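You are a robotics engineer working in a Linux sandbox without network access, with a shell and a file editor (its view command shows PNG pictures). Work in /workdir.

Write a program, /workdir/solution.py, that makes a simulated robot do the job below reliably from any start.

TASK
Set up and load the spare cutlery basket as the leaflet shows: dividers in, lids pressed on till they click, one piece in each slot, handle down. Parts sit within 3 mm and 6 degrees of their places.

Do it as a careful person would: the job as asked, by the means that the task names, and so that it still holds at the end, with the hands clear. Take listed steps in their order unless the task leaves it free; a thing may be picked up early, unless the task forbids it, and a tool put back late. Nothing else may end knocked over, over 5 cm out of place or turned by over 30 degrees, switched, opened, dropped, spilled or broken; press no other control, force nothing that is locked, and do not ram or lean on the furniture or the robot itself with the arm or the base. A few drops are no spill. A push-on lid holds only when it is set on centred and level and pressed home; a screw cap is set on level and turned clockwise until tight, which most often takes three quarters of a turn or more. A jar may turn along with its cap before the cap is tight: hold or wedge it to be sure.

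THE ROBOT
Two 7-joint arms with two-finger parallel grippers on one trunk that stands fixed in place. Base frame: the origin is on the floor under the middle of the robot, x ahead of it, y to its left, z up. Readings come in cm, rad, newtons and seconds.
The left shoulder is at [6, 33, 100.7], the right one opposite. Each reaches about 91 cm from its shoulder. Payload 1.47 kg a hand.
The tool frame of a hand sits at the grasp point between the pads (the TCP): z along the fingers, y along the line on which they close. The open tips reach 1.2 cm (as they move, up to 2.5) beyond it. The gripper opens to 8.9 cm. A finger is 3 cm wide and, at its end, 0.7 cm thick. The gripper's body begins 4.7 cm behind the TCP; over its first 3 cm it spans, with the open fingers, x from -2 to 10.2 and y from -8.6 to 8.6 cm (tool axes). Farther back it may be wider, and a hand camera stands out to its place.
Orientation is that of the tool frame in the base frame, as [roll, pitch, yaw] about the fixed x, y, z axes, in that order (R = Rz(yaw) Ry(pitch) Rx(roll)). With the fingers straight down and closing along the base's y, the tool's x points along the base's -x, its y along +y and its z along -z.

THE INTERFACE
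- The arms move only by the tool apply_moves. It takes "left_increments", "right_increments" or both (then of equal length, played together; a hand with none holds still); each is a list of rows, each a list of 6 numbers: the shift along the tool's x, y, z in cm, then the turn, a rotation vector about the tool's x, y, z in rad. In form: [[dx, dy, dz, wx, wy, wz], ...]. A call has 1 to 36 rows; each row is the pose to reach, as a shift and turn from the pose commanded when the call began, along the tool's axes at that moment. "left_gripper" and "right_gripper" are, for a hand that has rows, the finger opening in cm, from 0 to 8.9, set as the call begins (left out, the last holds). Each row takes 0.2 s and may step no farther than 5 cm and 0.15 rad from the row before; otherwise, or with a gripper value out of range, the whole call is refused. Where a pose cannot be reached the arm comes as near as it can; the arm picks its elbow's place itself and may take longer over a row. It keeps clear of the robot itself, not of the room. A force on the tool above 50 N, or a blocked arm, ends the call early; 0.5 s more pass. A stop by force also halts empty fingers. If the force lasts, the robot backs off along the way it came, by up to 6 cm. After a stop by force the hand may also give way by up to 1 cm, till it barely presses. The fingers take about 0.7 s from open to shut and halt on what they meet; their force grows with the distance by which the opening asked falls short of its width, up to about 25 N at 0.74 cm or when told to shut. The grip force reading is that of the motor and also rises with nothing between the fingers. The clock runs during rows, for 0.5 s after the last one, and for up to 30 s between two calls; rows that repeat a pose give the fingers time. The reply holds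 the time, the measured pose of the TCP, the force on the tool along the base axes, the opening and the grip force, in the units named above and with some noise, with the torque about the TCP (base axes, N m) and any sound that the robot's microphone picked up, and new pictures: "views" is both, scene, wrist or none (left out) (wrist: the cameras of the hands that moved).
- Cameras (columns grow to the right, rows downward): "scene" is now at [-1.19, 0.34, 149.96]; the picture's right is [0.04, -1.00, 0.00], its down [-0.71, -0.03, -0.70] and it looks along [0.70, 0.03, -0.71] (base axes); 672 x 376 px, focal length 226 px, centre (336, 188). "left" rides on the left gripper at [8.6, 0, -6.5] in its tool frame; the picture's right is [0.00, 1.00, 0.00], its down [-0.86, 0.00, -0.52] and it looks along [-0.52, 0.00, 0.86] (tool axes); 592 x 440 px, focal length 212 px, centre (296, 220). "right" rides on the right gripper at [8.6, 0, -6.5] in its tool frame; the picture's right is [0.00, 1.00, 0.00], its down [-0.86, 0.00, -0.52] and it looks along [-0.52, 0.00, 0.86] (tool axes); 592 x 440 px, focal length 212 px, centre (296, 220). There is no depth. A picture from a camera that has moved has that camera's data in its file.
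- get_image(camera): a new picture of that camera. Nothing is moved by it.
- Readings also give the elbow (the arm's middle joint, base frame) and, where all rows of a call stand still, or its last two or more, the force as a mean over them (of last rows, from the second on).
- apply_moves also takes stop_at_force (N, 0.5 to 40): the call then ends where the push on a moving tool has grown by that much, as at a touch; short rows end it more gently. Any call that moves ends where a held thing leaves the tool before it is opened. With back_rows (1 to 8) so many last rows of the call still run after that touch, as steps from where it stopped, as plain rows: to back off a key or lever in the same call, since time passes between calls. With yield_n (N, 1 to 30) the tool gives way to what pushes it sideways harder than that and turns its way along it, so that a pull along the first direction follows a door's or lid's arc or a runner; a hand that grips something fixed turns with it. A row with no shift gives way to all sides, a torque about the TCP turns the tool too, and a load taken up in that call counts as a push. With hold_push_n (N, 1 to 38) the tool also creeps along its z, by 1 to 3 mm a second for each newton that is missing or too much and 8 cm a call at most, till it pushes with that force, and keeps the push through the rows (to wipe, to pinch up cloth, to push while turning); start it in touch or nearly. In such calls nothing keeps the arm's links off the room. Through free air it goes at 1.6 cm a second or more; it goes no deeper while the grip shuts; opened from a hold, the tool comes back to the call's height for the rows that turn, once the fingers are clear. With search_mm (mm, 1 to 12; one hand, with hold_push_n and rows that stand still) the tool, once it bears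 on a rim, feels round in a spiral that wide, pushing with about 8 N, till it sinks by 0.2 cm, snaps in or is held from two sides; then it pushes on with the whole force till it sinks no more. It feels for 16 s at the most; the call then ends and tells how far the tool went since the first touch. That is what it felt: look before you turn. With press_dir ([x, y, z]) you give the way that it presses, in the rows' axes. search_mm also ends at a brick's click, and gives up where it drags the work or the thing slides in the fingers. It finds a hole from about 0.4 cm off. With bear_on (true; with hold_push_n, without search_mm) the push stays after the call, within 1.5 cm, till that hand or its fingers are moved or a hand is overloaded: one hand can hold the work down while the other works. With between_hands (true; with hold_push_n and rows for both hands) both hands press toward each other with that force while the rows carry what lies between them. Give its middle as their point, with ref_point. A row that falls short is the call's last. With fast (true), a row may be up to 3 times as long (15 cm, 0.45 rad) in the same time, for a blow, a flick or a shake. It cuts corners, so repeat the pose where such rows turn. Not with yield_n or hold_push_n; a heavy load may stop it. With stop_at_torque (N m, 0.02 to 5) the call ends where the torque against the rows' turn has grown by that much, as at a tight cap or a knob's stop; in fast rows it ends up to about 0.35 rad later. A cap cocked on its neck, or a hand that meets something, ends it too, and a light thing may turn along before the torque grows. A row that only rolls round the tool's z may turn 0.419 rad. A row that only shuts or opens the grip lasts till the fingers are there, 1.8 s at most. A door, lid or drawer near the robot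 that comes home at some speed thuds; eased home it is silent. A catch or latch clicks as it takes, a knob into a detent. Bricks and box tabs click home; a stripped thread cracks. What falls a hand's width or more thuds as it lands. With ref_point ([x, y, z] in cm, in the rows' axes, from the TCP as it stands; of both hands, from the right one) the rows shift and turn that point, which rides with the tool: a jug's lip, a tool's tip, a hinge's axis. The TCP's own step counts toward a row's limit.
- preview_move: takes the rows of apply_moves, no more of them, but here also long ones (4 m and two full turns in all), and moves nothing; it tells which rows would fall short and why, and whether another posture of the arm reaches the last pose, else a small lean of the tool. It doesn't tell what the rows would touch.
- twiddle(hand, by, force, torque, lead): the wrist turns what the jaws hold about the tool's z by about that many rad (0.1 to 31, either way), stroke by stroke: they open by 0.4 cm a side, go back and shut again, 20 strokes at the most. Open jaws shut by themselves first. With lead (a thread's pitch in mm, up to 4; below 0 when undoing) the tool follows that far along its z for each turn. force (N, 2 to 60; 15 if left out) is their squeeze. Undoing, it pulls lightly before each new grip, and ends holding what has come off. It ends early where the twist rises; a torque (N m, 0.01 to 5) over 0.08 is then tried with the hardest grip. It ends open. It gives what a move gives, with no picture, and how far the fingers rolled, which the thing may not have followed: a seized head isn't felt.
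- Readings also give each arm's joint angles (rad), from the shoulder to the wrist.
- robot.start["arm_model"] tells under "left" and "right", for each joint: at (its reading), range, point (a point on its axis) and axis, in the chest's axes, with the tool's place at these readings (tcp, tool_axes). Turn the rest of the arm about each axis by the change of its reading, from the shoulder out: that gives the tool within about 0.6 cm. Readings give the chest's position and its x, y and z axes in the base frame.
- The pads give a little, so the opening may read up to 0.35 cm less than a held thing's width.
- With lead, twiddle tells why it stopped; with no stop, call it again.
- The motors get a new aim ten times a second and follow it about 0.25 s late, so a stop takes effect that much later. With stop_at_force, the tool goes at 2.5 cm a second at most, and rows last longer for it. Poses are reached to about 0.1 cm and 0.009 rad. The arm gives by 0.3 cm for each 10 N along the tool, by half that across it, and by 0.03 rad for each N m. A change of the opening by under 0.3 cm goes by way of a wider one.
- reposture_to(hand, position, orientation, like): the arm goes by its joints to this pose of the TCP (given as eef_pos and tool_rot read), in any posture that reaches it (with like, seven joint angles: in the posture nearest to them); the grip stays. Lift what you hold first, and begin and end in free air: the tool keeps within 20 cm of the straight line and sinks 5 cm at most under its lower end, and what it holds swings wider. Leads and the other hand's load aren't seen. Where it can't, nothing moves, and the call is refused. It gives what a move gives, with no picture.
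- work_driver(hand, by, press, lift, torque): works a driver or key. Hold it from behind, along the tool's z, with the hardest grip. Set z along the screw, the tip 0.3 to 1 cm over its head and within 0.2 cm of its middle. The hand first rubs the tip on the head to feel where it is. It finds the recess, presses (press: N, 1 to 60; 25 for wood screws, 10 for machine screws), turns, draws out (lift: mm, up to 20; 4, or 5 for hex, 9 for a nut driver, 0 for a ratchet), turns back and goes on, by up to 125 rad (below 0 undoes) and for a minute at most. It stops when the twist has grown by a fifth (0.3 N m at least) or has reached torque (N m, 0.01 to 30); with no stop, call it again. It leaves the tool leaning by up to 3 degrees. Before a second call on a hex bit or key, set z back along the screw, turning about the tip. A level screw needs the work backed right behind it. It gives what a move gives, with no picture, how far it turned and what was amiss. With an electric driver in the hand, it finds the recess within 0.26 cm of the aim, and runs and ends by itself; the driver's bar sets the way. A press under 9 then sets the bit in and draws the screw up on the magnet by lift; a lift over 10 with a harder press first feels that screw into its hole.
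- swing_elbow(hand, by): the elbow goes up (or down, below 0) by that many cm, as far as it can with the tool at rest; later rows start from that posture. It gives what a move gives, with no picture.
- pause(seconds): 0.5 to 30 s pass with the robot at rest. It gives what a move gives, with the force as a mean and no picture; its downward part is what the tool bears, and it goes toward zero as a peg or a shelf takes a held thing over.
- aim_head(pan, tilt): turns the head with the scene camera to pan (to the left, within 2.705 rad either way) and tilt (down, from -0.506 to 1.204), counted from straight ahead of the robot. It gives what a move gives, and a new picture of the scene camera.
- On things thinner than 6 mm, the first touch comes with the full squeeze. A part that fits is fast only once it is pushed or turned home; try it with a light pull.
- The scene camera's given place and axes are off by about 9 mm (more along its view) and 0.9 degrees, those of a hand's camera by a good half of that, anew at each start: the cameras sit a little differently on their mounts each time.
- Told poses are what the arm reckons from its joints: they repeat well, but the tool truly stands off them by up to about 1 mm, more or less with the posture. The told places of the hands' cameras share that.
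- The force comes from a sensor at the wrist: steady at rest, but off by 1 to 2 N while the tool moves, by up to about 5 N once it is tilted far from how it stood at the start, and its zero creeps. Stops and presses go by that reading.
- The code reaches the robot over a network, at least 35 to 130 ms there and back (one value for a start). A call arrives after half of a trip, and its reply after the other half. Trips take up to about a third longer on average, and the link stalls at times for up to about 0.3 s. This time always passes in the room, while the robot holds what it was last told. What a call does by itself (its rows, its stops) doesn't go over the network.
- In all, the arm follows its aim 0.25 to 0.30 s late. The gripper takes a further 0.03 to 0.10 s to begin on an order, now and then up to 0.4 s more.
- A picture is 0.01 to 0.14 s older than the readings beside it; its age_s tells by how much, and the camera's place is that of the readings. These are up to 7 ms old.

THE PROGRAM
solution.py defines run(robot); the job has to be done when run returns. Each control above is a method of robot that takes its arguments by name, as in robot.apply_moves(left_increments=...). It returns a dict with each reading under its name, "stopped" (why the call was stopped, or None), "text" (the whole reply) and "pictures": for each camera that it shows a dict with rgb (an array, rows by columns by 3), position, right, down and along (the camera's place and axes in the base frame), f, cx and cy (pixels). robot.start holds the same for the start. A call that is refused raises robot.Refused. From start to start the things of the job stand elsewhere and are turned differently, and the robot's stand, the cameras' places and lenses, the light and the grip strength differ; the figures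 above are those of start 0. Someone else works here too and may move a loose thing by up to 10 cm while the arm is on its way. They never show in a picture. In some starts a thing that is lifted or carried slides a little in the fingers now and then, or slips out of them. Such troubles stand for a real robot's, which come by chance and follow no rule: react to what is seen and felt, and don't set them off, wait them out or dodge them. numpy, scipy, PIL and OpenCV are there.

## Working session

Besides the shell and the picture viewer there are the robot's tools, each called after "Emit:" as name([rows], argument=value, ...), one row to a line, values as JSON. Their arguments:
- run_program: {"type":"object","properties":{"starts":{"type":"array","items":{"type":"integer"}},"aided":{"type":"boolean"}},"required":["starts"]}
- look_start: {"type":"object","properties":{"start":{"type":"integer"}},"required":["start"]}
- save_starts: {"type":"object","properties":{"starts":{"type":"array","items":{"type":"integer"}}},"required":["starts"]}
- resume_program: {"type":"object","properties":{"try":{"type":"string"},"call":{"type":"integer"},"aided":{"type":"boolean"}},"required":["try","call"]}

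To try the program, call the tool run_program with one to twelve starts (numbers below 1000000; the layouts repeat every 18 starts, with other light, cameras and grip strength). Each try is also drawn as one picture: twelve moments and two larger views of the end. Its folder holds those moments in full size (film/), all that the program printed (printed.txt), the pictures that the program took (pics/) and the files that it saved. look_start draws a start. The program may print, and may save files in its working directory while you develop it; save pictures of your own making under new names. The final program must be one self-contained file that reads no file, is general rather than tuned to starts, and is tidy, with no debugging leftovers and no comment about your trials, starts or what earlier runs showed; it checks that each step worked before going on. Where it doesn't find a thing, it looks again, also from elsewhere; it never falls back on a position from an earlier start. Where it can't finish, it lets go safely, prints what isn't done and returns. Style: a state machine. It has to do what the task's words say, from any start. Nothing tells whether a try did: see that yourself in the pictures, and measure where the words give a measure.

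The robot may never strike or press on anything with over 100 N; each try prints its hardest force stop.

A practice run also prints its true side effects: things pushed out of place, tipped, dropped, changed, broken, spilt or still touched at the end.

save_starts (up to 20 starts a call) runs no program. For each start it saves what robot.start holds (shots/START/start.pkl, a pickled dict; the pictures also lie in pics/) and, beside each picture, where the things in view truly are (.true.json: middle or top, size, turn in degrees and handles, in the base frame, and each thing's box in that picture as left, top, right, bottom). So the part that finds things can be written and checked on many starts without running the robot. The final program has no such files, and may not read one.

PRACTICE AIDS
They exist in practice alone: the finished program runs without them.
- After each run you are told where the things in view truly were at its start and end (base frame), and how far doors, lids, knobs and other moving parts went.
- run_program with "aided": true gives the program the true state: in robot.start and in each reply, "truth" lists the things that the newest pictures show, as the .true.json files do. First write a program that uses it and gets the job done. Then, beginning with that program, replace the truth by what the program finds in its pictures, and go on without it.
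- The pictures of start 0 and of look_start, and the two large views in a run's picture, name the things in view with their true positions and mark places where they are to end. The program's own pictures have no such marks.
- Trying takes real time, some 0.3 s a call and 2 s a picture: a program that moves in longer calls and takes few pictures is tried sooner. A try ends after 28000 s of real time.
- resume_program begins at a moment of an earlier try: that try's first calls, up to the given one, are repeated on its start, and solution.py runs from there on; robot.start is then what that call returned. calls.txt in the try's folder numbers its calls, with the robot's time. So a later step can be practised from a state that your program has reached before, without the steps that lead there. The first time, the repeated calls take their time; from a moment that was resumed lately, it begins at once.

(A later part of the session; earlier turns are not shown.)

Emit:
resume_program(try="runs/006_start6", call=47, aided=true)

```text
start 6: the program ran to its end; ended at 293 s after 134 calls; force stops 1, the hardest at 50 N; side effects: none; picture: runs/008_start6/film.png
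truly, at the start (base frame, cm): basket divider middle [43.0, -0.3, 78.4], turned -90.0 degrees; basket divider middle [43.0, -5.5, 78.4], turned -90.0 degrees; basket divider middle [43.0, -10.7, 78.4], turned -90.0 degrees; dinner fork middle [58.3, 36.0, 76.2], turned -90.0 degrees; dinner fork middle [58.3, 31.6, 76.2], turned -90.0 degrees; dinner fork middle [58.3, 27.2, 76.2], turned -90.0 degrees; soup spoon middle [58.0, 22.4, 76.1], turned -90.0 degrees; soup spoon middle [58.0, 17.3, 76.1], turned -90.0 degrees; soup spoon middle [58.0, 12.2, 76.1], turned -90.0 degrees; cake fork middle [56.1, -23.8, 76.2], turned -90.0 degrees; cake fork middle [56.1, -28.2, 76.2], turned -90.0 degrees; cake fork middle [56.1, -32.6, 76.2], turned -90.0 degrees; coffee spoon middle [55.9, -37.1, 76.2], turned -90.0 degrees; coffee spoon middle [55.9, -41.5, 76.2], turned -90.0 degrees; coffee spoon middle [55.9, -45.9, 76.2], turned -90.0 degrees; slotted lid middle [42.8, 36.3, 75.9], turned 12.0 degrees
truly, at the end (base frame, cm): basket divider middle [67.0, -2.0, 78.8], turned -89.0 degrees; basket divider middle [67.1, -8.0, 78.8], turned -89.0 degrees; basket divider middle [67.2, -14.0, 78.8], turned -89.0 degrees; dinner fork middle [58.3, 36.0, 76.2], turned -90.0 degrees; dinner fork middle [58.3, 31.6, 76.2], turned -90.0 degrees; dinner fork middle [58.3, 27.2, 76.2], turned -90.0 degrees; soup spoon middle [58.0, 22.4, 76.1], turned -90.0 degrees; soup spoon middle [58.0, 17.3, 76.1], turned -90.0 degrees; soup spoon middle [58.0, 12.2, 76.1], turned -90.0 degrees; cake fork middle [67.1, -17.9, 83.2], turned -155.0 degrees; cake fork middle [56.1, -28.2, 76.2], turned -90.0 degrees; cake fork middle [56.1, -32.6, 76.2], turned -90.0 degrees; coffee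 spoon middle [43.6, -6.3, 75.3], turned -175.0 degrees; coffee spoon middle [55.9, -41.5, 76.2], turned -90.0 degrees; coffee spoon middle [55.9, -45.9, 76.2], turned -90.0 degrees; slotted lid middle [42.8, 36.3, 75.9], turned 12.0 degrees
-1.64] [-1.9 -1.2 -0. ] F [-0.1, 0.1, -0.2] w 0.0 q [-2.6, -0.7, 3.0, 1.0, 3.1, -1.4, -2.4] t 262.4 right hand out of reach, approached as far as the arm can: row 5 (row 5: joint 3, 5 at its end (1 is at the shoulder); short by 2.0 cm and 0.035 rad) stops so far: 1, the hardest at 50 N
   T basket divider [67.0, -2.0, 78.8] -89.0 0 [75.2, 82.5]
   T basket divider [67.1, -8.0, 78.8] -89.0 0 [75.2, 82.5]
   T basket divider [67.2, -14.0, 78.8] -89.0 0 [75.2, 82.5]
   T cake fork [67.1, -17.9, 83.2] -155.0 100 [81.4, 85.0]
r -> [ 56.7  -10.6   96.48] err [-0.04 -0.02  0.01] [-1.  -0.8 -0.1] F [-0.1, 0.2, 0.0] w 0.0 q [-2.6, -1.0, 3.0, 0.6, 3.1, -1.5, -2.4] t 269.2 stops so far: 1, the hardest at 50 N
r -> [ 58.17 -10.45  96.43] err [-1.12 -0.2   0.03] [-1.  -0.8 -0.1] F [-0.3, -0.2, 0.3] w 0.0 q [-2.6, -1.0, 3.0, 0.5, 3.1, -1.5, -2.4] t 271.0 right hand out of reach, approached as far as the arm can: row 6 (row 6: joint 3, 5 at its end (1 is at the shoulder); short by 0.3 cm and 0.017 rad) stops so far: 1, the hardest at 50 N
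r -> [ 57.05 -10.65  96.46] err [ 0.37 -0.17 -0.31] [ 0.1 -0.1  0. ] F [-0.1, -0.1, 0.5] w 0.0 q [-2.7, -1.1, 3.0, 0.4, 3.1, -1.6, -2.4] t 283.6 right hand out of reach, approached as far as the arm can: row 2, 3, 4, 5, 6, 7, 8, 9 (row 2: joint 3, 5 at its end (1 is at the shoulder); short by 0.0 cm and 0.0 rad) stops so far: 1, the hardest at 50 N
r -> [ 57.42 -10.82  88.63] err [0.02 0.06 0.05] [-0.1  0.1 -0. ] F [-0.4, 0.1, 0.4] w 0.0 q [-2.6, -0.9, 3.0, 0.9, 3.1, -1.3, -2.4] t 287.9 stops so far: 1, the hardest at 50 N
r -> [ 57.42 -10.82  88.63] err [0.03 0.06 0.01] [-0.1  0.1 -0. ] F [-0.3, 0.1, 0.4] w 4.0 q [-2.6, -0.9, 3.0, 0.9, 3.1, -1.3, -2.4] t 289.6 stops so far: 1, the hardest at 50 N
r -> [ 53.18 -10.82  92.87] err [-0.05  0.06 -0.02] [ 0.   0.1 -0. ] F [-0.2, -0.1, 0.5] w 4.0 q [-2.6, -0.7, 3.0, 1.2, 3.1, -1.2, -2.3] t 290.9 stops so far: 1, the hardest at 50 N
   T basket divider [67.0, -2.0, 78.8] -89.0 0 [75.2, 82.5]
   T basket divider [67.1, -8.0, 78.8] -89.0 0 [75.2, 82.5]
   T basket divider [67.2, -14.0, 78.8] -89.0 0 [75.2, 82.5]
   T cake fork [67.1, -17.9, 83.2] -155.0 100 [81.4, 85.0]
r -> [ 45. -25. 105.] err [ 5.77 10.19 -8.65] [  4.8  -9.1 -98. ] F [0.1, 0.2, -0.1] w 4.0 q [-2.6, -0.5, 3.1, 1.4, 3.0, -1.2, -3.0] t 293.1 right hand out of reach, approached as far as the arm can: row 7 (row 7: joint 3, 5, 7 at its end (1 is at the shoulder); short by 0.9 cm and 0.122 rad) stops so far: 1, the hardest at 50 N
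```

```bash
cd /workdir; ls; ls runs/008_start6 runs/008_start6/pics | head -80; cat runs/008_start6/printed.txt
```

```text
dev
pics
runs
shots
solution.py
start0
tmp
runs/008_start6:
calls.txt
film
film.png
pics
printed.txt
s001_lidon.pkl
s002_lidfree.pkl
s003_lidhome.pkl
s004_lidon.pkl
s005_lidfree.pkl
s006_lidhome.pkl
s007_cutpre.pkl
s008_laid.pkl
s009_laid.pkl
s010_offer.pkl
s011_offer.pkl
s012_both.pkl
s013_held.pkl
s014_hover.pkl
s015_enter.pkl
s016_in.pkl
s017_out.pkl
s018_cutpre.pkl
s019_laid.pkl
s020_laid.pkl
s021_offer.pkl
s022_offer.pkl
s023_both.pkl
s024_held.pkl
s025_hover.pkl
s026_enter.pkl
s027_in.pkl
s028_out.pkl
solution.py

runs/008_start6/pics:
072_right.json
072_right.png
076_right.json
076_right.png
088_right.json
088_right.png
100_left.json
100_left.png
104_left.json
104_left.png
111_left.json
111_left.png
114_right.json
114_right.png
126_right.json
126_right.png
131_left.json
131_left.png
138_right.json
138_right.png
139_scene.json
139_scene.png
142_right.json
142_right.png
146_right.json
146_right.png
151_right.json
151_right.png
152_scene.json
152_scene.png
154_right.json
154_right.png
158_right.json
158_right.png
161_right.json
161_right.png
162_scene.json
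162_scene.png
165_right.json
165_right.png
176_right.json
176_right.png
181_left.json
l -> [ 45.  30. 105.] err [-0.03 -0.08  0.03] [ 0.2 -0.1 -0. ] F [-0.3, 0.8, 0.0] w 8.88 q [-0.5, -0.4, 0.5, 2.1, 0.2, 1.3, 3.1] t 66.2
r rep [ 34.36 -15.42  90.62] err [ 0.02 -0.   -0.04] [ 0.2  0.1 -0.2] F [-0.1, 0.0, 0.5] w 2.0 q [0.5, -0.4, 0.2, 2.7, -0.3, 0.9, 1.7] t 72.0
r -> [ 34.36 -15.42  81.62] err [-0.04  0.07 -0.03] [ 0.   0.1 -0.1] F [-0.4, 0.4, -0.1] w 4.48 q [0.4, -0.2, 0.3, 2.7, -0.5, 0.6, 1.9] t 73.3
r -> [ 34.36 -15.42  78.62] err [ 0.01  0.02 -0.03] [ 0.1  0.  -0.2] F [0.2, -0.1, 0.4] w 4.48 q [0.3, -0.1, 0.3, 2.7, -0.7, 0.5, 2.1] t 75.3
r -> [ 34.36 -15.42  78.62] err [ 0.    0.02 -0.02] [ 0.1  0.  -0.2] F [-0.2, 0.2, 0.4] w 2.81 q [0.3, -0.1, 0.3, 2.7, -0.7, 0.5, 2.1] t 77.2
r -> [ 34.36 -15.42  91.62] err [-0.04 -0.    0.02] [ 0.3  0.2 -0.1] F [-0.1, 0.1, -0.4] w 2.81 q [0.5, -0.4, 0.3, 2.6, -0.3, 0.9, 1.6] t 79.1
r -> [ 51.89 -10.45  88.52] err [ 0.07  0.04 -0.05] [-0.1 -0.2  0.3] F [0.3, 0.3, 0.4] w 2.81 q [0.4, 0.1, 0.1, 2.3, -0.4, 0.5, 0.8] t 81.3
r -> [ 51.89 -10.45  87.52] err [-0.03  0.06 -0.01] [-0.1 -0.1  0.3] F [0.1, 0.0, 0.5] w 2.81 q [0.4, 0.1, 0.1, 2.3, -0.4, 0.4, 0.8] t 82.2
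r -> [ 51.89 -10.45  86.22] err [-0.05 -0.01  0.72] [-0.1 -0.1  0.2] F [0.0, -0.5, 0.9] w 2.81 q [0.4, 0.1, 0.1, 2.3, -0.4, 0.4, 0.8] t 85.9 stopped in row 15 (right hand): the force on the tool changed by as much as was asked; the commanded pose now lies on the row's line, as far along as the tool got
r -> [ 51.84 -10.46  86.94] err [ 0.09 -0.02  0.  ] [0. 0. 0.] F [0.1, 0.0, 0.9] w 4.22 q [0.4, 0.1, 0.1, 2.3, -0.4, 0.4, 0.8] t 87.3
r -> [ 51.84 -10.46  90.94] err [0.02 0.01 0.  ] [-0.   0.1  0.1] F [0.1, 0.4, 0.3] w 4.22 q [0.4, 0.0, 0.1, 2.3, -0.3, 0.5, 0.8] t 88.2
r -> [ 56.26 -10.45  89.32] err [ 0.08 -0.02  0.03] [-0.1 -0.1 -0.2] F [0.2, -0.1, 0.7] w 2.59 q [0.4, 0.2, 0.1, 2.2, -0.3, 0.5, 0.7] t 89.7
r -> [ 56.26 -10.45  86.92] err [0.13 0.04 0.03] [ 0.1  0.2 -0.2] F [0.4, 0.1, 1.0] w 2.59 q [0.4, 0.2, 0.1, 2.2, -0.4, 0.5, 0.8] t 90.4
r -> [ 56.26 -10.45  84.82] err [0.15 0.05 1.49] [-0.1  0.  -0.2] F [-0.5, -0.1, 2.2] w 2.63 q [0.4, 0.2, 0.1, 2.2, -0.4, 0.4, 0.8] t 95.1 heard: snap stopped in row 21 (right hand): the force on the tool changed by as much as was asked; the commanded pose now lies on the row's line, as far along as the tool got
r -> [ 56.26 -10.45  89.32] err [ 0.02 -0.05 -0.09] [-0.   0.  -0.2] F [0.5, -0.3, 1.0] w 2.59 q [0.4, 0.2, 0.1, 2.2, -0.3, 0.5, 0.7] t 96.1
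r -> [ 63.76 -10.45  89.32] err [ 0.02 -0.11 -0.14] [-0.   0.  -0.2] F [0.1, -0.1, 0.8] w 2.59 q [0.3, 0.4, 0.1, 1.9, -0.3, 0.6, 0.6] t 97.6
r -> [ 63.76 -10.45  86.92] err [0.02 0.01 0.05] [ 0.1  0.  -0.3] F [-0.8, 0.5, 2.9] w 2.77 q [0.3, 0.4, 0.1, 1.9, -0.3, 0.5, 0.7] t 98.4
r -> [ 63.76 -10.45  84.82] err [ 0.22 -0.01  1.47] [ 0.2 -0.4 -0.1] F [-4.6, -2.1, 20.4] w 2.81 q [0.3, 0.4, 0.1, 1.9, -0.3, 0.5, 0.7] t 103.2
r -> [ 63.76 -10.45  89.32] err [-0.05 -0.14 -0.26] [ 0.2  0.3 -0.1] F [0.2, -0.1, -1.2] w 2.81 q [0.3, 0.4, 0.1, 1.9, -0.3, 0.6, 0.6] t 104.1
r -> [ 63.76 -10.45  92.32] err [-0.03 -0.18 -0.15] [ 0.2  0.3 -0.2] F [-0.1, 0.0, -2.6] w 2.77 q [0.3, 0.3, 0.1, 1.8, -0.3, 0.7, 0.6] t 104.9
r -> [ 45. -35. 102.] err [17.28 21.94 -8.35] [ 0.3 -0.5 -0.4] F [0.4, -1.5, 2.1] w 2.59 q [0.3, 0.2, 0.1, 1.9, -0.3, 0.6, 0.6] t 106.0 stopped in row 3 (right hand): the held thing left the tool; the commanded pose is now the measured one
l rep [39.99  5.21 90.62] err [-0.04  0.    0.  ] [-0.  -0.2 -0.2] F [1.0, 0.5, -0.1] w 8.88 q [0.8, 0.1, 0.1, 2.0, -0.3, 1.2, 2.4] t 108.4
l -> [39.99  5.21 81.62] err [0.01 0.01 0.01] [ 0.2  0.1 -0.1] F [0.7, 0.7, -0.1] w 4.48 q [0.8, 0.3, 0.0, 2.1, -0.3, 1.0, 2.5] t 109.6
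l -> [39.99  5.21 78.62] err [-0.03  0.04 -0.05] [ 0.1  0.1 -0.1] F [1.0, 0.9, 0.0] w 4.48 q [0.8, 0.4, 0.0, 2.1, -0.3, 0.9, 2.5] t 111.5
l -> [39.99  5.21 78.62] err [-0.04  0.03 -0.05] [ 0.2  0.1 -0.1] F [0.7, 0.8, -0.2] w 2.81 q [0.8, 0.4, 0.0, 2.1, -0.3, 0.9, 2.5] t 113.1
l -> [39.99  5.21 91.62] err [-0.01 -0.02  0.  ] [ 0.1  0.1 -0.1] F [0.8, 0.8, -0.9] w 2.81 q [0.8, 0.1, 0.1, 2.0, -0.3, 1.2, 2.4] t 115.1
l -> [51.89 -4.45 88.52] err [-0.02  0.01 -0.01] [0.2 0.1 0.1] F [0.1, -1.4, -1.1] w 2.81 q [0.6, 0.3, 0.2, 1.9, -0.5, 0.7, 1.1] t 118.4
l -> [51.89 -4.45 87.52] err [-0.01 -0.03  0.01] [0.2 0.  0.1] F [0.3, -1.3, -1.2] w 2.81 q [0.6, 0.4, 0.2, 1.9, -0.5, 0.6, 1.1] t 119.4
l -> [51.89 -4.45 86.22] err [-0.01 -0.03  0.08] [ 0.2 -0.3  0.1] F [-0.2, -1.6, 1.2] w 2.81 q [0.6, 0.4, 0.2, 1.9, -0.5, 0.6, 1.1] t 124.3
l -> [51.89 -4.45 86.22] err [-0.03 -0.04 -0.01] [ 0.2 -0.3  0.1] F [0.3, -1.4, -0.7] w 4.22 q [0.6, 0.4, 0.2, 1.9, -0.5, 0.6, 1.1] t 125.7
l -> [51.89 -4.45 90.22] err [-0.03 -0.04 -0.06] [0.1 0.1 0.1] F [0.3, -1.5, -1.1] w 4.22 q [0.6, 0.3, 0.2, 1.9, -0.5, 0.7, 1.1] t 126.7
l -> [59.76 -4.45 89.32] err [-0.22 -0.12 -0.08] [-0.1 -0.9 -0.6] F [-7.6, 0.2, -1.0] w 2.59 q [0.5, 0.5, 0.2, 1.7, -0.4, 0.7, 0.9] t 128.4
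l -> [59.76 -4.45 86.92] err [0.05 0.06 1.02] [-0.3 -1.2 -0.6] F [-0.4, -1.6, -0.6] w 1.59 q [0.5, 0.5, 0.1, 1.7, -0.5, 0.7, 1.0] t 129.3 stops so far: 1, the hardest at 50 N stopped in row 1 (left hand): the force on the tool passed its limit at 50 N (the readings are from after the stop); the commanded pose is now the measured one
l -> [59.76 -4.45 84.82] err [-0.02 -0.1   0.19] [-0.  -0.2  0.2] F [-1.1, -0.7, 2.1] w 2.63 q [0.6, 0.6, 0.1, 1.7, -0.5, 0.7, 1.0] t 136.3 stops so far: 1, the hardest at 50 N
l -> [59.76 -4.45 89.32] err [-0.19  0.07 -0.26] [ 0.3 -0.2 -0. ] F [-2.5, 0.4, -4.3] w 2.59 q [0.5, 0.5, 0.1, 1.7, -0.4, 0.7, 0.9] t 137.3 stops so far: 1, the hardest at 50 N
l -> [59.76 -4.45 92.32] err [-0.38  0.16 -0.87] [ 0.6 -0.2 -0.4] F [-6.8, 2.7, -9.4] w 2.59 q [0.5, 0.5, 0.2, 1.6, -0.4, 0.8, 0.9] t 138.1 stops so far: 1, the hardest at 50 N
l -> [ 45.  30. 102.] err [-0.11 -0.11  0.05] [-0.1  0.   0.1] F [0.1, -1.7, -1.0] w 2.59 q [0.2, -0.6, -0.1, 2.5, -0.1, 0.8, 0.2] t 141.3 stops so far: 1, the hardest at 50 N
r rep [ 50.48 -23.8   90.02] err [-0.02 -0.07  0.06] [-0.  -0.1 -0.2] F [0.3, -0.5, 1.1] w 2.59 q [0.3, -0.2, -0.1, 2.6, -0.6, 0.2, 0.7] t 142.9 stops so far: 1, the hardest at 50 N
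r -> [ 52.48 -23.8   81.02] err [-0.01 -0.03  0.01] [-0.1  0.   0.1] F [0.0, -0.1, 0.5] w 2.81 q [0.2, 0.2, -0.1, 2.4, -1.6, 0.0, 1.6] t 144.4 stops so far: 1, the hardest at 50 N
r -> [ 52.48 -23.8   78.02] err [-0.02  0.   -0.01] [-0.1 -0.1  0.1] F [0.2, -0.1, 0.9] w 2.81 q [0.1, 0.3, -0.1, 2.3, -2.0, 0.0, 2.1] t 145.3 stops so far: 1, the hardest at 50 N
r -> [ 52.48 -23.8   78.02] err [-0.01  0.01 -0.05] [-0.1  0.   0.2] F [0.4, 0.0, 0.9] w 1.41 q [0.1, 0.3, -0.1, 2.3, -2.0, 0.0, 2.1] t 146.9 stops so far: 1, the hardest at 50 N
r -> [ 52.48 -23.8   81.02] err [-0.07 -0.04 -0.04] [-0.1  0.1  0.2] F [0.3, -0.2, 0.5] w 1.41 q [0.2, 0.2, -0.2, 2.4, -1.6, -0.0, 1.6] t 148.0 stops so far: 1, the hardest at 50 N
r -> [ 42.48 -23.8   83.02] err [-0.02  0.03 -0.04] [-0.2  0.1  0.2] F [-0.3, 0.3, 0.1] w 1.41 q [0.2, -0.2, -0.1, 2.8, -1.6, 0.1, 1.6] t 149.4 stops so far: 1, the hardest at 50 N
r -> [43.   -2.28 83.02] err [-0.01  0.03  0.01] [-0.1 -0.2  0.1] F [-0.9, -0.1, -0.8] w 1.41 q [0.7, 0.5, 0.1, 1.8, -0.4, 1.3, 2.6] t 152.8 stops so far: 1, the hardest at 50 N
r -> [43.   -2.28 77.02] err [-0.02 -0.06  0.71] [-0.1 -0.2  0.2] F [-0.9, -0.2, 0.3] w 1.41 q [0.7, 0.6, 0.1, 1.8, -0.4, 1.2, 2.7] t 157.2 stops so far: 1, the hardest at 50 N stopped in row 19 (right hand): the force on the tool changed by as much as was asked; the commanded pose now lies on the row's line, as far along as the tool got
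r -> [42.98 -2.34 77.73] err [0. 0. 0.] [0. 0. 0.] F [-0.8, 0.0, -0.5] w 2.59 q [0.7, 0.6, 0.1, 1.8, -0.4, 1.2, 2.7] t 158.6 stops so far: 1, the hardest at 50 N
r -> [43.   -2.28 86.02] err [0.01 0.05 0.03] [0.1 0.  0.1] F [-0.8, -0.2, -0.3] w 2.59 q [0.8, 0.5, 0.1, 1.7, -0.4, 1.4, 2.6] t 159.7 stops so far: 1, the hardest at 50 N
r -> [ 43.  -30.5 100. ] err [-0.08  0.04 -0.04] [0.2 0.2 0. ] F [-0.5, -0.1, 0.1] w 2.59 q [0.5, -0.4, -0.4, 2.3, -0.1, 1.2, 0.2] t 163.1 stops so far: 1, the hardest at 50 N
r -> [ 43.  -30.5 100. ] err [-0.08  0.05 -0.11] [ 0.2  0.2 -0.3] F [0.1, -0.5, 0.8] w 2.59 q [1.1, -0.8, -1.2, 2.3, 0.0, 1.1, -1.6] t 166.7 stops so far: 1, the hardest at 50 N
l rep [43.  -2.3 89.4] err [-0.02 -0.06 -0.05] [ 0.1 -0.   0.1] F [-0.3, 0.4, 0.1] w 2.59 q [0.6, 0.2, 0.2, 2.0, -0.1, 0.9, 2.4] t 170.0 stops so far: 1, the hardest at 50 N
l -> [43.  -2.3 80.4] err [-0.01 -0.06  0.01] [ 0.1 -0.1  0.1] F [-0.2, 0.1, 0.6] w 2.81 q [0.6, 0.4, 0.2, 2.1, -0.1, 0.7, 2.4] t 171.2 stops so far: 1, the hardest at 50 N
l -> [43.  -2.3 77.4] err [-0.02 -0.02 -0.01] [ 0.  -0.1  0.1] F [-0.2, 0.3, 0.4] w 2.81 q [0.6, 0.4, 0.1, 2.1, -0.1, 0.6, 2.4] t 173.2 stops so far: 1, the hardest at 50 N
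l -> [43.  -2.3 77.4] err [-0.01 -0.01  0.  ] [ 0.  -0.1  0.1] F [-0.2, 0.3, 0.5] w 1.41 q [0.6, 0.4, 0.1, 2.1, -0.1, 0.6, 2.4] t 175.2 stops so far: 1, the hardest at 50 N
l -> [43.  -2.3 85.4] err [-0.03  0.03  0.05] [ 0.  -0.1  0.1] F [-0.1, 0.3, 0.2] w 1.41 q [0.6, 0.3, 0.2, 2.0, -0.1, 0.8, 2.4] t 176.5 stops so far: 1, the hardest at 50 N
r -> [ 43.   -16.46  87.81] err [-0.02 -0.02 -0.07] [ 0.1  0.2 -0.3] F [0.6, -0.7, 1.0] w 3.4 q [1.6, -0.7, -1.5, 2.6, 0.1, 0.5, -1.6] t 178.7 stops so far: 1, the hardest at 50 N
r -> [ 43.   -12.93  84.28] err [-0.03  0.06 -0.03] [ 0.1  0.2 -0.3] F [0.7, -1.1, 1.2] w 3.4 q [1.8, -0.7, -1.7, 2.6, 0.2, 0.4, -1.6] t 180.2 stops so far: 1, the hardest at 50 N
r -> [ 43.   -12.93  84.28] err [-0.03  0.04 -0.02] [ 0.1  0.2 -0.3] F [-0.3, -0.6, 1.6] w 1.89 q [1.8, -0.7, -1.7, 2.6, 0.2, 0.4, -1.6] t 181.7 stops so far: 1, the hardest at 50 N
l -> [43.  -2.3 85.4] err [-0.02  0.02  0.  ] [ 0.  -0.2  0.2] F [-0.2, 0.2, 0.2] w 3.0 q [0.6, 0.3, 0.2, 2.0, -0.1, 0.8, 2.4] t 183.1 stops so far: 1, the hardest at 50 N
l -> [43.   1.7 91.4] err [-0.04  0.02  0.01] [ 0.  -0.2  0.1] F [-0.3, 0.3, 0.0] w 3.0 q [0.6, 0.1, 0.1, 2.1, -0.0, 1.0, 2.3] t 184.3 stops so far: 1, the hardest at 50 N
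l -> [43.  22.5 95. ] err [-0.01  0.06  0.03] [-0.1 -0.2  0.2] F [-0.4, 0.2, 0.4] w 3.0 q [0.3, -0.3, -0.1, 2.4, -0.0, 1.0, 1.9] t 186.4 stops so far: 1, the hardest at 50 N
r -> [ 43.   -12.93  92.28] err [-0.01  0.06 -0.07] [-0.   0.2 -0.3] F [0.7, -0.7, 0.6] w 1.89 q [1.6, -0.7, -1.3, 2.6, 0.2, 0.6, -1.5] t 187.7 stops so far: 1, the hardest at 50 N
r -> [ 53.42 -10.45 101.83] err [ 0.06 -0.04 -0.05] [ 0.   0.4 -0.4] F [0.5, 0.3, 1.1] w 1.89 q [1.3, -0.3, -0.7, 2.3, -1.2, 0.6, -1.7] t 191.8 stops so far: 1, the hardest at 50 N
r -> [ 61.42 -10.45  99.13] err [ 0.09 -0.01  0.14] [ 0.1  0.  -0.3] F [-0.5, 0.2, 4.1] w 1.89 q [1.2, 0.1, -0.9, 2.2, -0.9, 0.3, -2.0] t 193.4 stops so far: 1, the hardest at 50 N
   T basket divider [67.0, -2.0, 78.8] -89.0 0 [75.2, 82.5]
   T basket divider [67.1, -8.0, 78.8] -89.0 0 [75.2, 82.5]
   T basket divider [67.2, -14.0, 78.8] -89.0 0 [75.2, 82.5]
   T cake fork [62.4, -10.5, 92.4] -90.0 2 [84.8, 100.0]
r -> [ 61.42 -10.45  97.33] err [0.16 0.   1.95] [-0.  -0.1 -0.3] F [0.5, 0.4, 1.6] w 1.89 q [1.2, 0.1, -0.9, 2.2, -0.9, 0.3, -2.0] t 194.8 stops so far: 1, the hardest at 50 N stopped in row 4 (right hand): the force on the tool changed by as much as was asked; the commanded pose now lies on the row's line, as far along as the tool got
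r -> [ 61.58 -10.45  99.28] err [-0.01  0.03 -0.32] [ 0.5 -0.1 -0.6] F [0.4, 1.0, 7.6] w 1.89 q [1.2, 0.1, -0.8, 2.2, -0.9, 0.3, -1.9] t 212.0 the right tool went since the first touch: [0.04, 0.05, -0.29] stops so far: 1, the hardest at 50 N
r -> [ 61.57 -10.42  89.53] err [-0.01 -0.05  9.43] [-0.  -0.1  0.2] F [0.2, 0.6, 2.1] w 1.89 q [1.2, 0.1, -0.8, 2.2, -0.9, 0.3, -1.9] t 213.0 stops so far: 1, the hardest at 50 N stopped in row 2 (right hand): the force on the tool changed by as much as was asked; the commanded pose now lies on the row's line, as far along as the tool got
r -> [ 61.56 -10.47  98.96] err [ 0.02 -0.09 -0.04] [-0.4  0.6  0.5] F [0.4, 0.5, 1.1] w 3.37 q [1.2, 0.1, -0.8, 2.2, -0.9, 0.3, -2.0] t 214.4 stops so far: 1, the hardest at 50 N
r -> [ 57.32 -10.47 103.2 ] err [-0.02 -0.13  0.01] [-0.4  0.4  0.5] F [0.3, 0.3, 0.8] w 3.37 q [1.2, -0.1, -0.8, 2.2, -1.0, 0.5, -1.9] t 215.8 stops so far: 1, the hardest at 50 N
   T basket divider [67.0, -2.0, 78.8] -89.0 0 [75.2, 82.5]
   T basket divider [67.1, -8.0, 78.8] -89.0 0 [75.2, 82.5]
   T basket divider [67.2, -14.0, 78.8] -89.0 0 [75.2, 82.5]
   T cake fork [67.1, -17.8, 83.2] -155.0 100 [81.4, 85.0]
r -> [ 45. -25. 105.] err [ 0.16 -0.11  0.25] [-0.5  0.4  0.6] F [-0.3, 0.1, 0.3] w 3.37 q [1.2, -0.4, -0.8, 2.1, -0.3, 1.4, -1.6] t 218.7 stops so far: 1, the hardest at 50 N
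r rep [ 50.48 -37.1   90.02] err [-0.01  0.02  0.05] [ 0.3 -0.1 -0. ] F [0.5, 0.7, 0.5] w 3.37 q [-0.2, -0.2, 0.2, 2.7, 0.4, 0.1, -0.4] t 221.0 stops so far: 1, the hardest at 50 N
r -> [ 52.48 -37.1   81.02] err [ 0.02  0.03 -0.01] [-0.  -0.3  0.1] F [0.4, 0.4, 0.6] w 2.77 q [-0.1, 0.2, 0.2, 2.4, 1.8, -0.1, -1.8] t 222.7 stops so far: 1, the hardest at 50 N
r -> [ 52.48 -37.1   78.02] err [-0.02 -0.01  0.01] [-0.   0.1 -0. ] F [0.0, 0.0, 1.0] w 2.77 q [0.1, 0.3, -0.1, 2.3, 2.2, -0.0, -2.1] t 223.7 stops so far: 1, the hardest at 50 N
r -> [ 52.48 -37.1   78.02] err [-0.02  0.03 -0.  ] [-0.   0.2  0.1] F [0.2, 0.3, 0.9] w 1.41 q [0.1, 0.3, -0.1, 2.3, 2.2, -0.0, -2.1] t 225.3 stops so far: 1, the hardest at 50 N
r -> [ 52.48 -37.1   81.02] err [ 0.05  0.07 -0.02] [-0.  -0.1 -0. ] F [0.3, 0.4, -0.1] w 1.41 q [-0.1, 0.2, 0.2, 2.4, 1.8, -0.1, -1.8] t 226.5 stops so far: 1, the hardest at 50 N
r -> [ 42.48 -37.1   83.02] err [-0.05  0.03 -0.04] [-0. -0. -0.] F [0.2, 0.2, 0.5] w 1.41 q [0.0, -0.1, 0.1, 2.7, 1.8, -0.1, -1.7] t 228.0 stops so far: 1, the hardest at 50 N
r -> [43.   -2.28 83.02] err [-0.1  -3.68 -0.06] [0.1 0.1 9.8] F [-0.7, 0.0, -0.5] w 1.41 q [-2.1, -1.0, 2.7, 1.2, 3.1, -1.3, -1.0] t 231.5 right hand out of reach, approached as far as the arm can: row 13 (row 13: the arm would meet the other arm; short by 1.2 cm and 0.052 rad) stops so far: 1, the hardest at 50 N
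r -> [43.   -2.28 77.02] err [ 0.07 -0.96  1.45] [-0.1 -0.1 -0. ] F [-0.7, 0.2, -0.5] w 1.41 q [-2.1, -1.1, 2.8, 1.0, 3.1, -1.3, -0.9] t 236.0 right hand out of reach, approached as far as the arm can: row 20 (row 20: the arm would meet the other arm; short by 0.5 cm and 0.0 rad) stops so far: 1, the hardest at 50 N
r -> [43.07 -3.24 78.47] err [0.   0.   0.01] [0. 0. 0.] F [-0.8, 0.3, -0.4] w 2.59 q [-2.1, -1.1, 2.8, 1.0, 3.1, -1.3, -0.9] t 237.4 stops so far: 1, the hardest at 50 N
r -> [43.   -2.28 86.02] err [ 0.06 -0.86 -7.45] [0. 0. 0.] F [-0.5, 0.2, -0.2] w 2.59 q [-2.1, -1.1, 2.8, 1.0, 3.1, -1.3, -0.9] t 238.1 right hand out of reach, approached as far as the arm can: row 1 (row 1: the arm would meet the other arm; short by 2.4 cm and 0.0 rad) stops so far: 1, the hardest at 50 N
r -> [ 43.  -30.5 100. ] err [-0.23  4.03 -3.21] [ -3.7  -3.9 -11.7] F [-0.2, 0.0, 0.4] w 2.59 q [-2.7, -0.2, 3.0, 1.9, 3.1, -1.1, -2.7] t 241.1 right hand out of reach, approached as far as the arm can: row 12 (row 12: joint 3, 5 at its end (1 is at the shoulder); short by 2.6 cm and 0.105 rad) stops so far: 1, the hardest at 50 N
r -> [ 43.  -30.5 100. ] err [-0.23  4.06 -3.23] [-31.5  33.6 -98.7] F [-0.1, -0.1, 0.3] w 2.59 q [-2.7, -0.1, 3.0, 1.9, 3.1, -1.1, -2.7] t 241.9 right hand out of reach, approached as far as the arm can: row 1 (row 1: joint 3, 5 at its end (1 is at the shoulder); short by 0.3 cm and 0.105 rad) stops so far: 1, the hardest at 50 N
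l rep [43.  -2.3 89.4] err [-0.03 -0.01 -0.03] [-0.  0.  0.] F [-0.4, 0.5, 0.4] w 3.0 q [0.6, 0.2, 0.2, 2.0, -0.1, 0.9, 2.4] t 243.5 stops so far: 1, the hardest at 50 N
l -> [43.  -2.3 80.4] err [-0.03 -0.03  0.07] [-0.1  0.1  0. ] F [-0.3, 0.3, 0.9] w 2.81 q [0.6, 0.4, 0.1, 2.1, -0.1, 0.7, 2.4] t 244.7 stops so far: 1, the hardest at 50 N
l -> [43.  -2.3 77.4] err [-0.04  0.    0.  ] [-0.   0.1  0. ] F [-0.6, 0.5, 0.7] w 2.81 q [0.6, 0.4, 0.1, 2.1, -0.1, 0.6, 2.4] t 246.7 stops so far: 1, the hardest at 50 N
l -> [43.  -2.3 77.4] err [-0.04  0.    0.02] [-0.   0.1  0. ] F [-0.7, 0.2, 0.9] w 1.41 q [0.6, 0.4, 0.1, 2.1, -0.1, 0.6, 2.4] t 248.2 stops so far: 1, the hardest at 50 N
l -> [43.  -2.3 85.4] err [-0.06  0.07 -0.02] [-0.   0.2  0. ] F [-0.4, 0.1, 0.1] w 1.41 q [0.6, 0.3, 0.1, 2.0, -0.1, 0.8, 2.4] t 249.6 stops so far: 1, the hardest at 50 N
r -> [ 43.   -15.56  87.81] err [ -0.23 -10.85   8.89] [-31.7  33.3 -97.8] F [-0.3, -0.2, 0.2] w 4.0 q [-2.7, -0.1, 3.0, 1.9, 3.1, -1.1, -2.7] t 250.8 right hand out of reach, approached as far as the arm can: row 1 (row 1: joint 3, 5 at its end (1 is at the shoulder); short by 0.8 cm and 0.105 rad) stops so far: 1, the hardest at 50 N
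r -> [ 43.   -12.03  84.28] err [-0.08 -6.52  5.74] [ 0.1 -0.  -0.1] F [-0.4, -0.2, 0.5] w 4.0 q [-2.6, -0.3, 3.1, 1.9, 3.1, -1.0, -2.5] t 252.3 right hand out of reach, approached as far as the arm can: row 4 (row 4: the arm would meet the other arm; short by 0.6 cm and 0.0 rad) stops so far: 1, the hardest at 50 N
r -> [ 43.   -12.03  84.28] err [-0.09 -6.53  5.74] [0. 0. 0.] F [-0.2, 0.2, 0.3] w 0.0 q [-2.6, -0.3, 3.1, 1.9, 3.1, -1.0, -2.5] t 253.6 right hand out of reach, approached as far as the arm can: row 1 (row 1: the arm would meet the other arm; short by 2.9 cm and 0.0 rad) stops so far: 1, the hardest at 50 N
l -> [43.  -2.3 85.4] err [-0.03  0.04 -0.01] [-0.   0.1  0. ] F [-0.4, 0.2, 0.5] w 3.0 q [0.6, 0.3, 0.1, 2.0, -0.1, 0.8, 2.4] t 255.0 heard: thud stops so far: 1, the hardest at 50 N
l -> [43.   1.7 91.4] err [ 0.02  0.05 -0.01] [-0.1  0.1  0. ] F [-0.3, 0.2, 0.6] w 3.0 q [0.6, 0.1, 0.1, 2.1, -0.0, 1.0, 2.3] t 256.3 stops so far: 1, the hardest at 50 N
l -> [43.  22.5 95. ] err [0.04 0.05 0.05] [-0.1  0.   0. ] F [-0.3, 0.4, 0.7] w 3.0 q [0.4, -0.3, -0.1, 2.4, -0.0, 1.0, 1.9] t 258.6 stops so far: 1, the hardest at 50 N
r -> [ 43.   -12.03  92.28] err [ 0.   -0.01 -0.02] [-0.1 -0.4 -0.1] F [-0.3, 0.2, 0.1] w 0.0 q [-2.5, -0.4, 3.1, 1.7, 3.1, -1.1, -2.3] t 259.8 stops so far: 1, the hardest at 50 N
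r -> [ 50.17 -10.45 100.93] err [-6.98 -1.6  -8.27] [-70.9  12.6 148. ] F [-0.1, 0.1, 0.1] w 0.0 q [-2.5, -0.3, 3.0, 1.7, 3.1, -1.0, -2.2] t 260.8 right hand out of reach, approached as far as the arm can: row 2 (row 2: joint 3, 5 at its end (1 is at the shoulder); short by 0.5 cm and 0.14 rad) stops so far: 1, the hardest at 50 N
r -> [ 58.17 -10.45  98.23] err [-4.41 -0.45 -1.64] [-1.9 -1.2 -0. ] F [-0.1, 0.1, -0.2] w 0.0 q [-2.6, -0.7, 3.0, 1.0, 3.1, -1.4, -2.4] t 262.4 right hand out of reach, approached as far as the arm can: row 5 (row 5: joint 3, 5 at its end (1 is at the shoulder); short by 2.0 cm and 0.035 rad) stops so far: 1, the hardest at 50 N
   T basket divider [67.0, -2.0, 78.8] -89.0 0 [75.2, 82.5]
   T basket divider [67.1, -8.0, 78.8] -89.0 0 [75.2, 82.5]
   T basket divider [67.2, -14.0, 78.8] -89.0 0 [75.2, 82.5]
   T cake fork [67.1, -17.9, 83.2] -155.0 100 [81.4, 85.0]
r -> [ 56.7  -10.6   96.48] err [-0.04 -0.02  0.01] [-1.  -0.8 -0.1] F [-0.1, 0.2, 0.0] w 0.0 q [-2.6, -1.0, 3.0, 0.6, 3.1, -1.5, -2.4] t 269.2 stops so far: 1, the hardest at 50 N
r -> [ 58.17 -10.45  96.43] err [-1.12 -0.2   0.03] [-1.  -0.8 -0.1] F [-0.3, -0.2, 0.3] w 0.0 q [-2.6, -1.0, 3.0, 0.5, 3.1, -1.5, -2.4] t 271.0 right hand out of reach, approached as far as the arm can: row 6 (row 6: joint 3, 5 at its end (1 is at the shoulder); short by 0.3 cm and 0.017 rad) stops so far: 1, the hardest at 50 N
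r -> [ 57.05 -10.65  96.46] err [ 0.37 -0.17 -0.31] [ 0.1 -0.1  0. ] F [-0.1, -0.1, 0.5] w 0.0 q [-2.7, -1.1, 3.0, 0.4, 3.1, -1.6, -2.4] t 283.6 right hand out of reach, approached as far as the arm can: row 2, 3, 4, 5, 6, 7, 8, 9 (row 2: joint 3, 5 at its end (1 is at the shoulder); short by 0.0 cm and 0.0 rad) stops so far: 1, the hardest at 50 N
r -> [ 57.42 -10.82  88.63] err [0.02 0.06 0.05] [-0.1  0.1 -0. ] F [-0.4, 0.1, 0.4] w 0.0 q [-2.6, -0.9, 3.0, 0.9, 3.1, -1.3, -2.4] t 287.9 stops so far: 1, the hardest at 50 N
r -> [ 57.42 -10.82  88.63] err [0.03 0.06 0.01] [-0.1  0.1 -0. ] F [-0.3, 0.1, 0.4] w 4.0 q [-2.6, -0.9, 3.0, 0.9, 3.1, -1.3, -2.4] t 289.6 stops so far: 1, the hardest at 50 N
r -> [ 53.18 -10.82  92.87] err [-0.05  0.06 -0.02] [ 0.   0.1 -0. ] F [-0.2, -0.1, 0.5] w 4.0 q [-2.6, -0.7, 3.0, 1.2, 3.1, -1.2, -2.3] t 290.9 stops so far: 1, the hardest at 50 N
   T basket divider [67.0, -2.0, 78.8] -89.0 0 [75.2, 82.5]
   T basket divider [67.1, -8.0, 78.8] -89.0 0 [75.2, 82.5]
   T basket divider [67.2, -14.0, 78.8] -89.0 0 [75.2, 82.5]
   T cake fork [67.1, -17.9, 83.2] -155.0 100 [81.4, 85.0]
r -> [ 45. -25. 105.] err [ 5.77 10.19 -8.65] [  4.8  -9.1 -98. ] F [0.1, 0.2, -0.1] w 4.0 q [-2.6, -0.5, 3.1, 1.4, 3.0, -1.2, -3.0] t 293.1 right hand out of reach, approached as far as the arm can: row 7 (row 7: joint 3, 5, 7 at its end (1 is at the shoulder); short by 0.9 cm and 0.122 rad) stops so far: 1, the hardest at 50 N
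```

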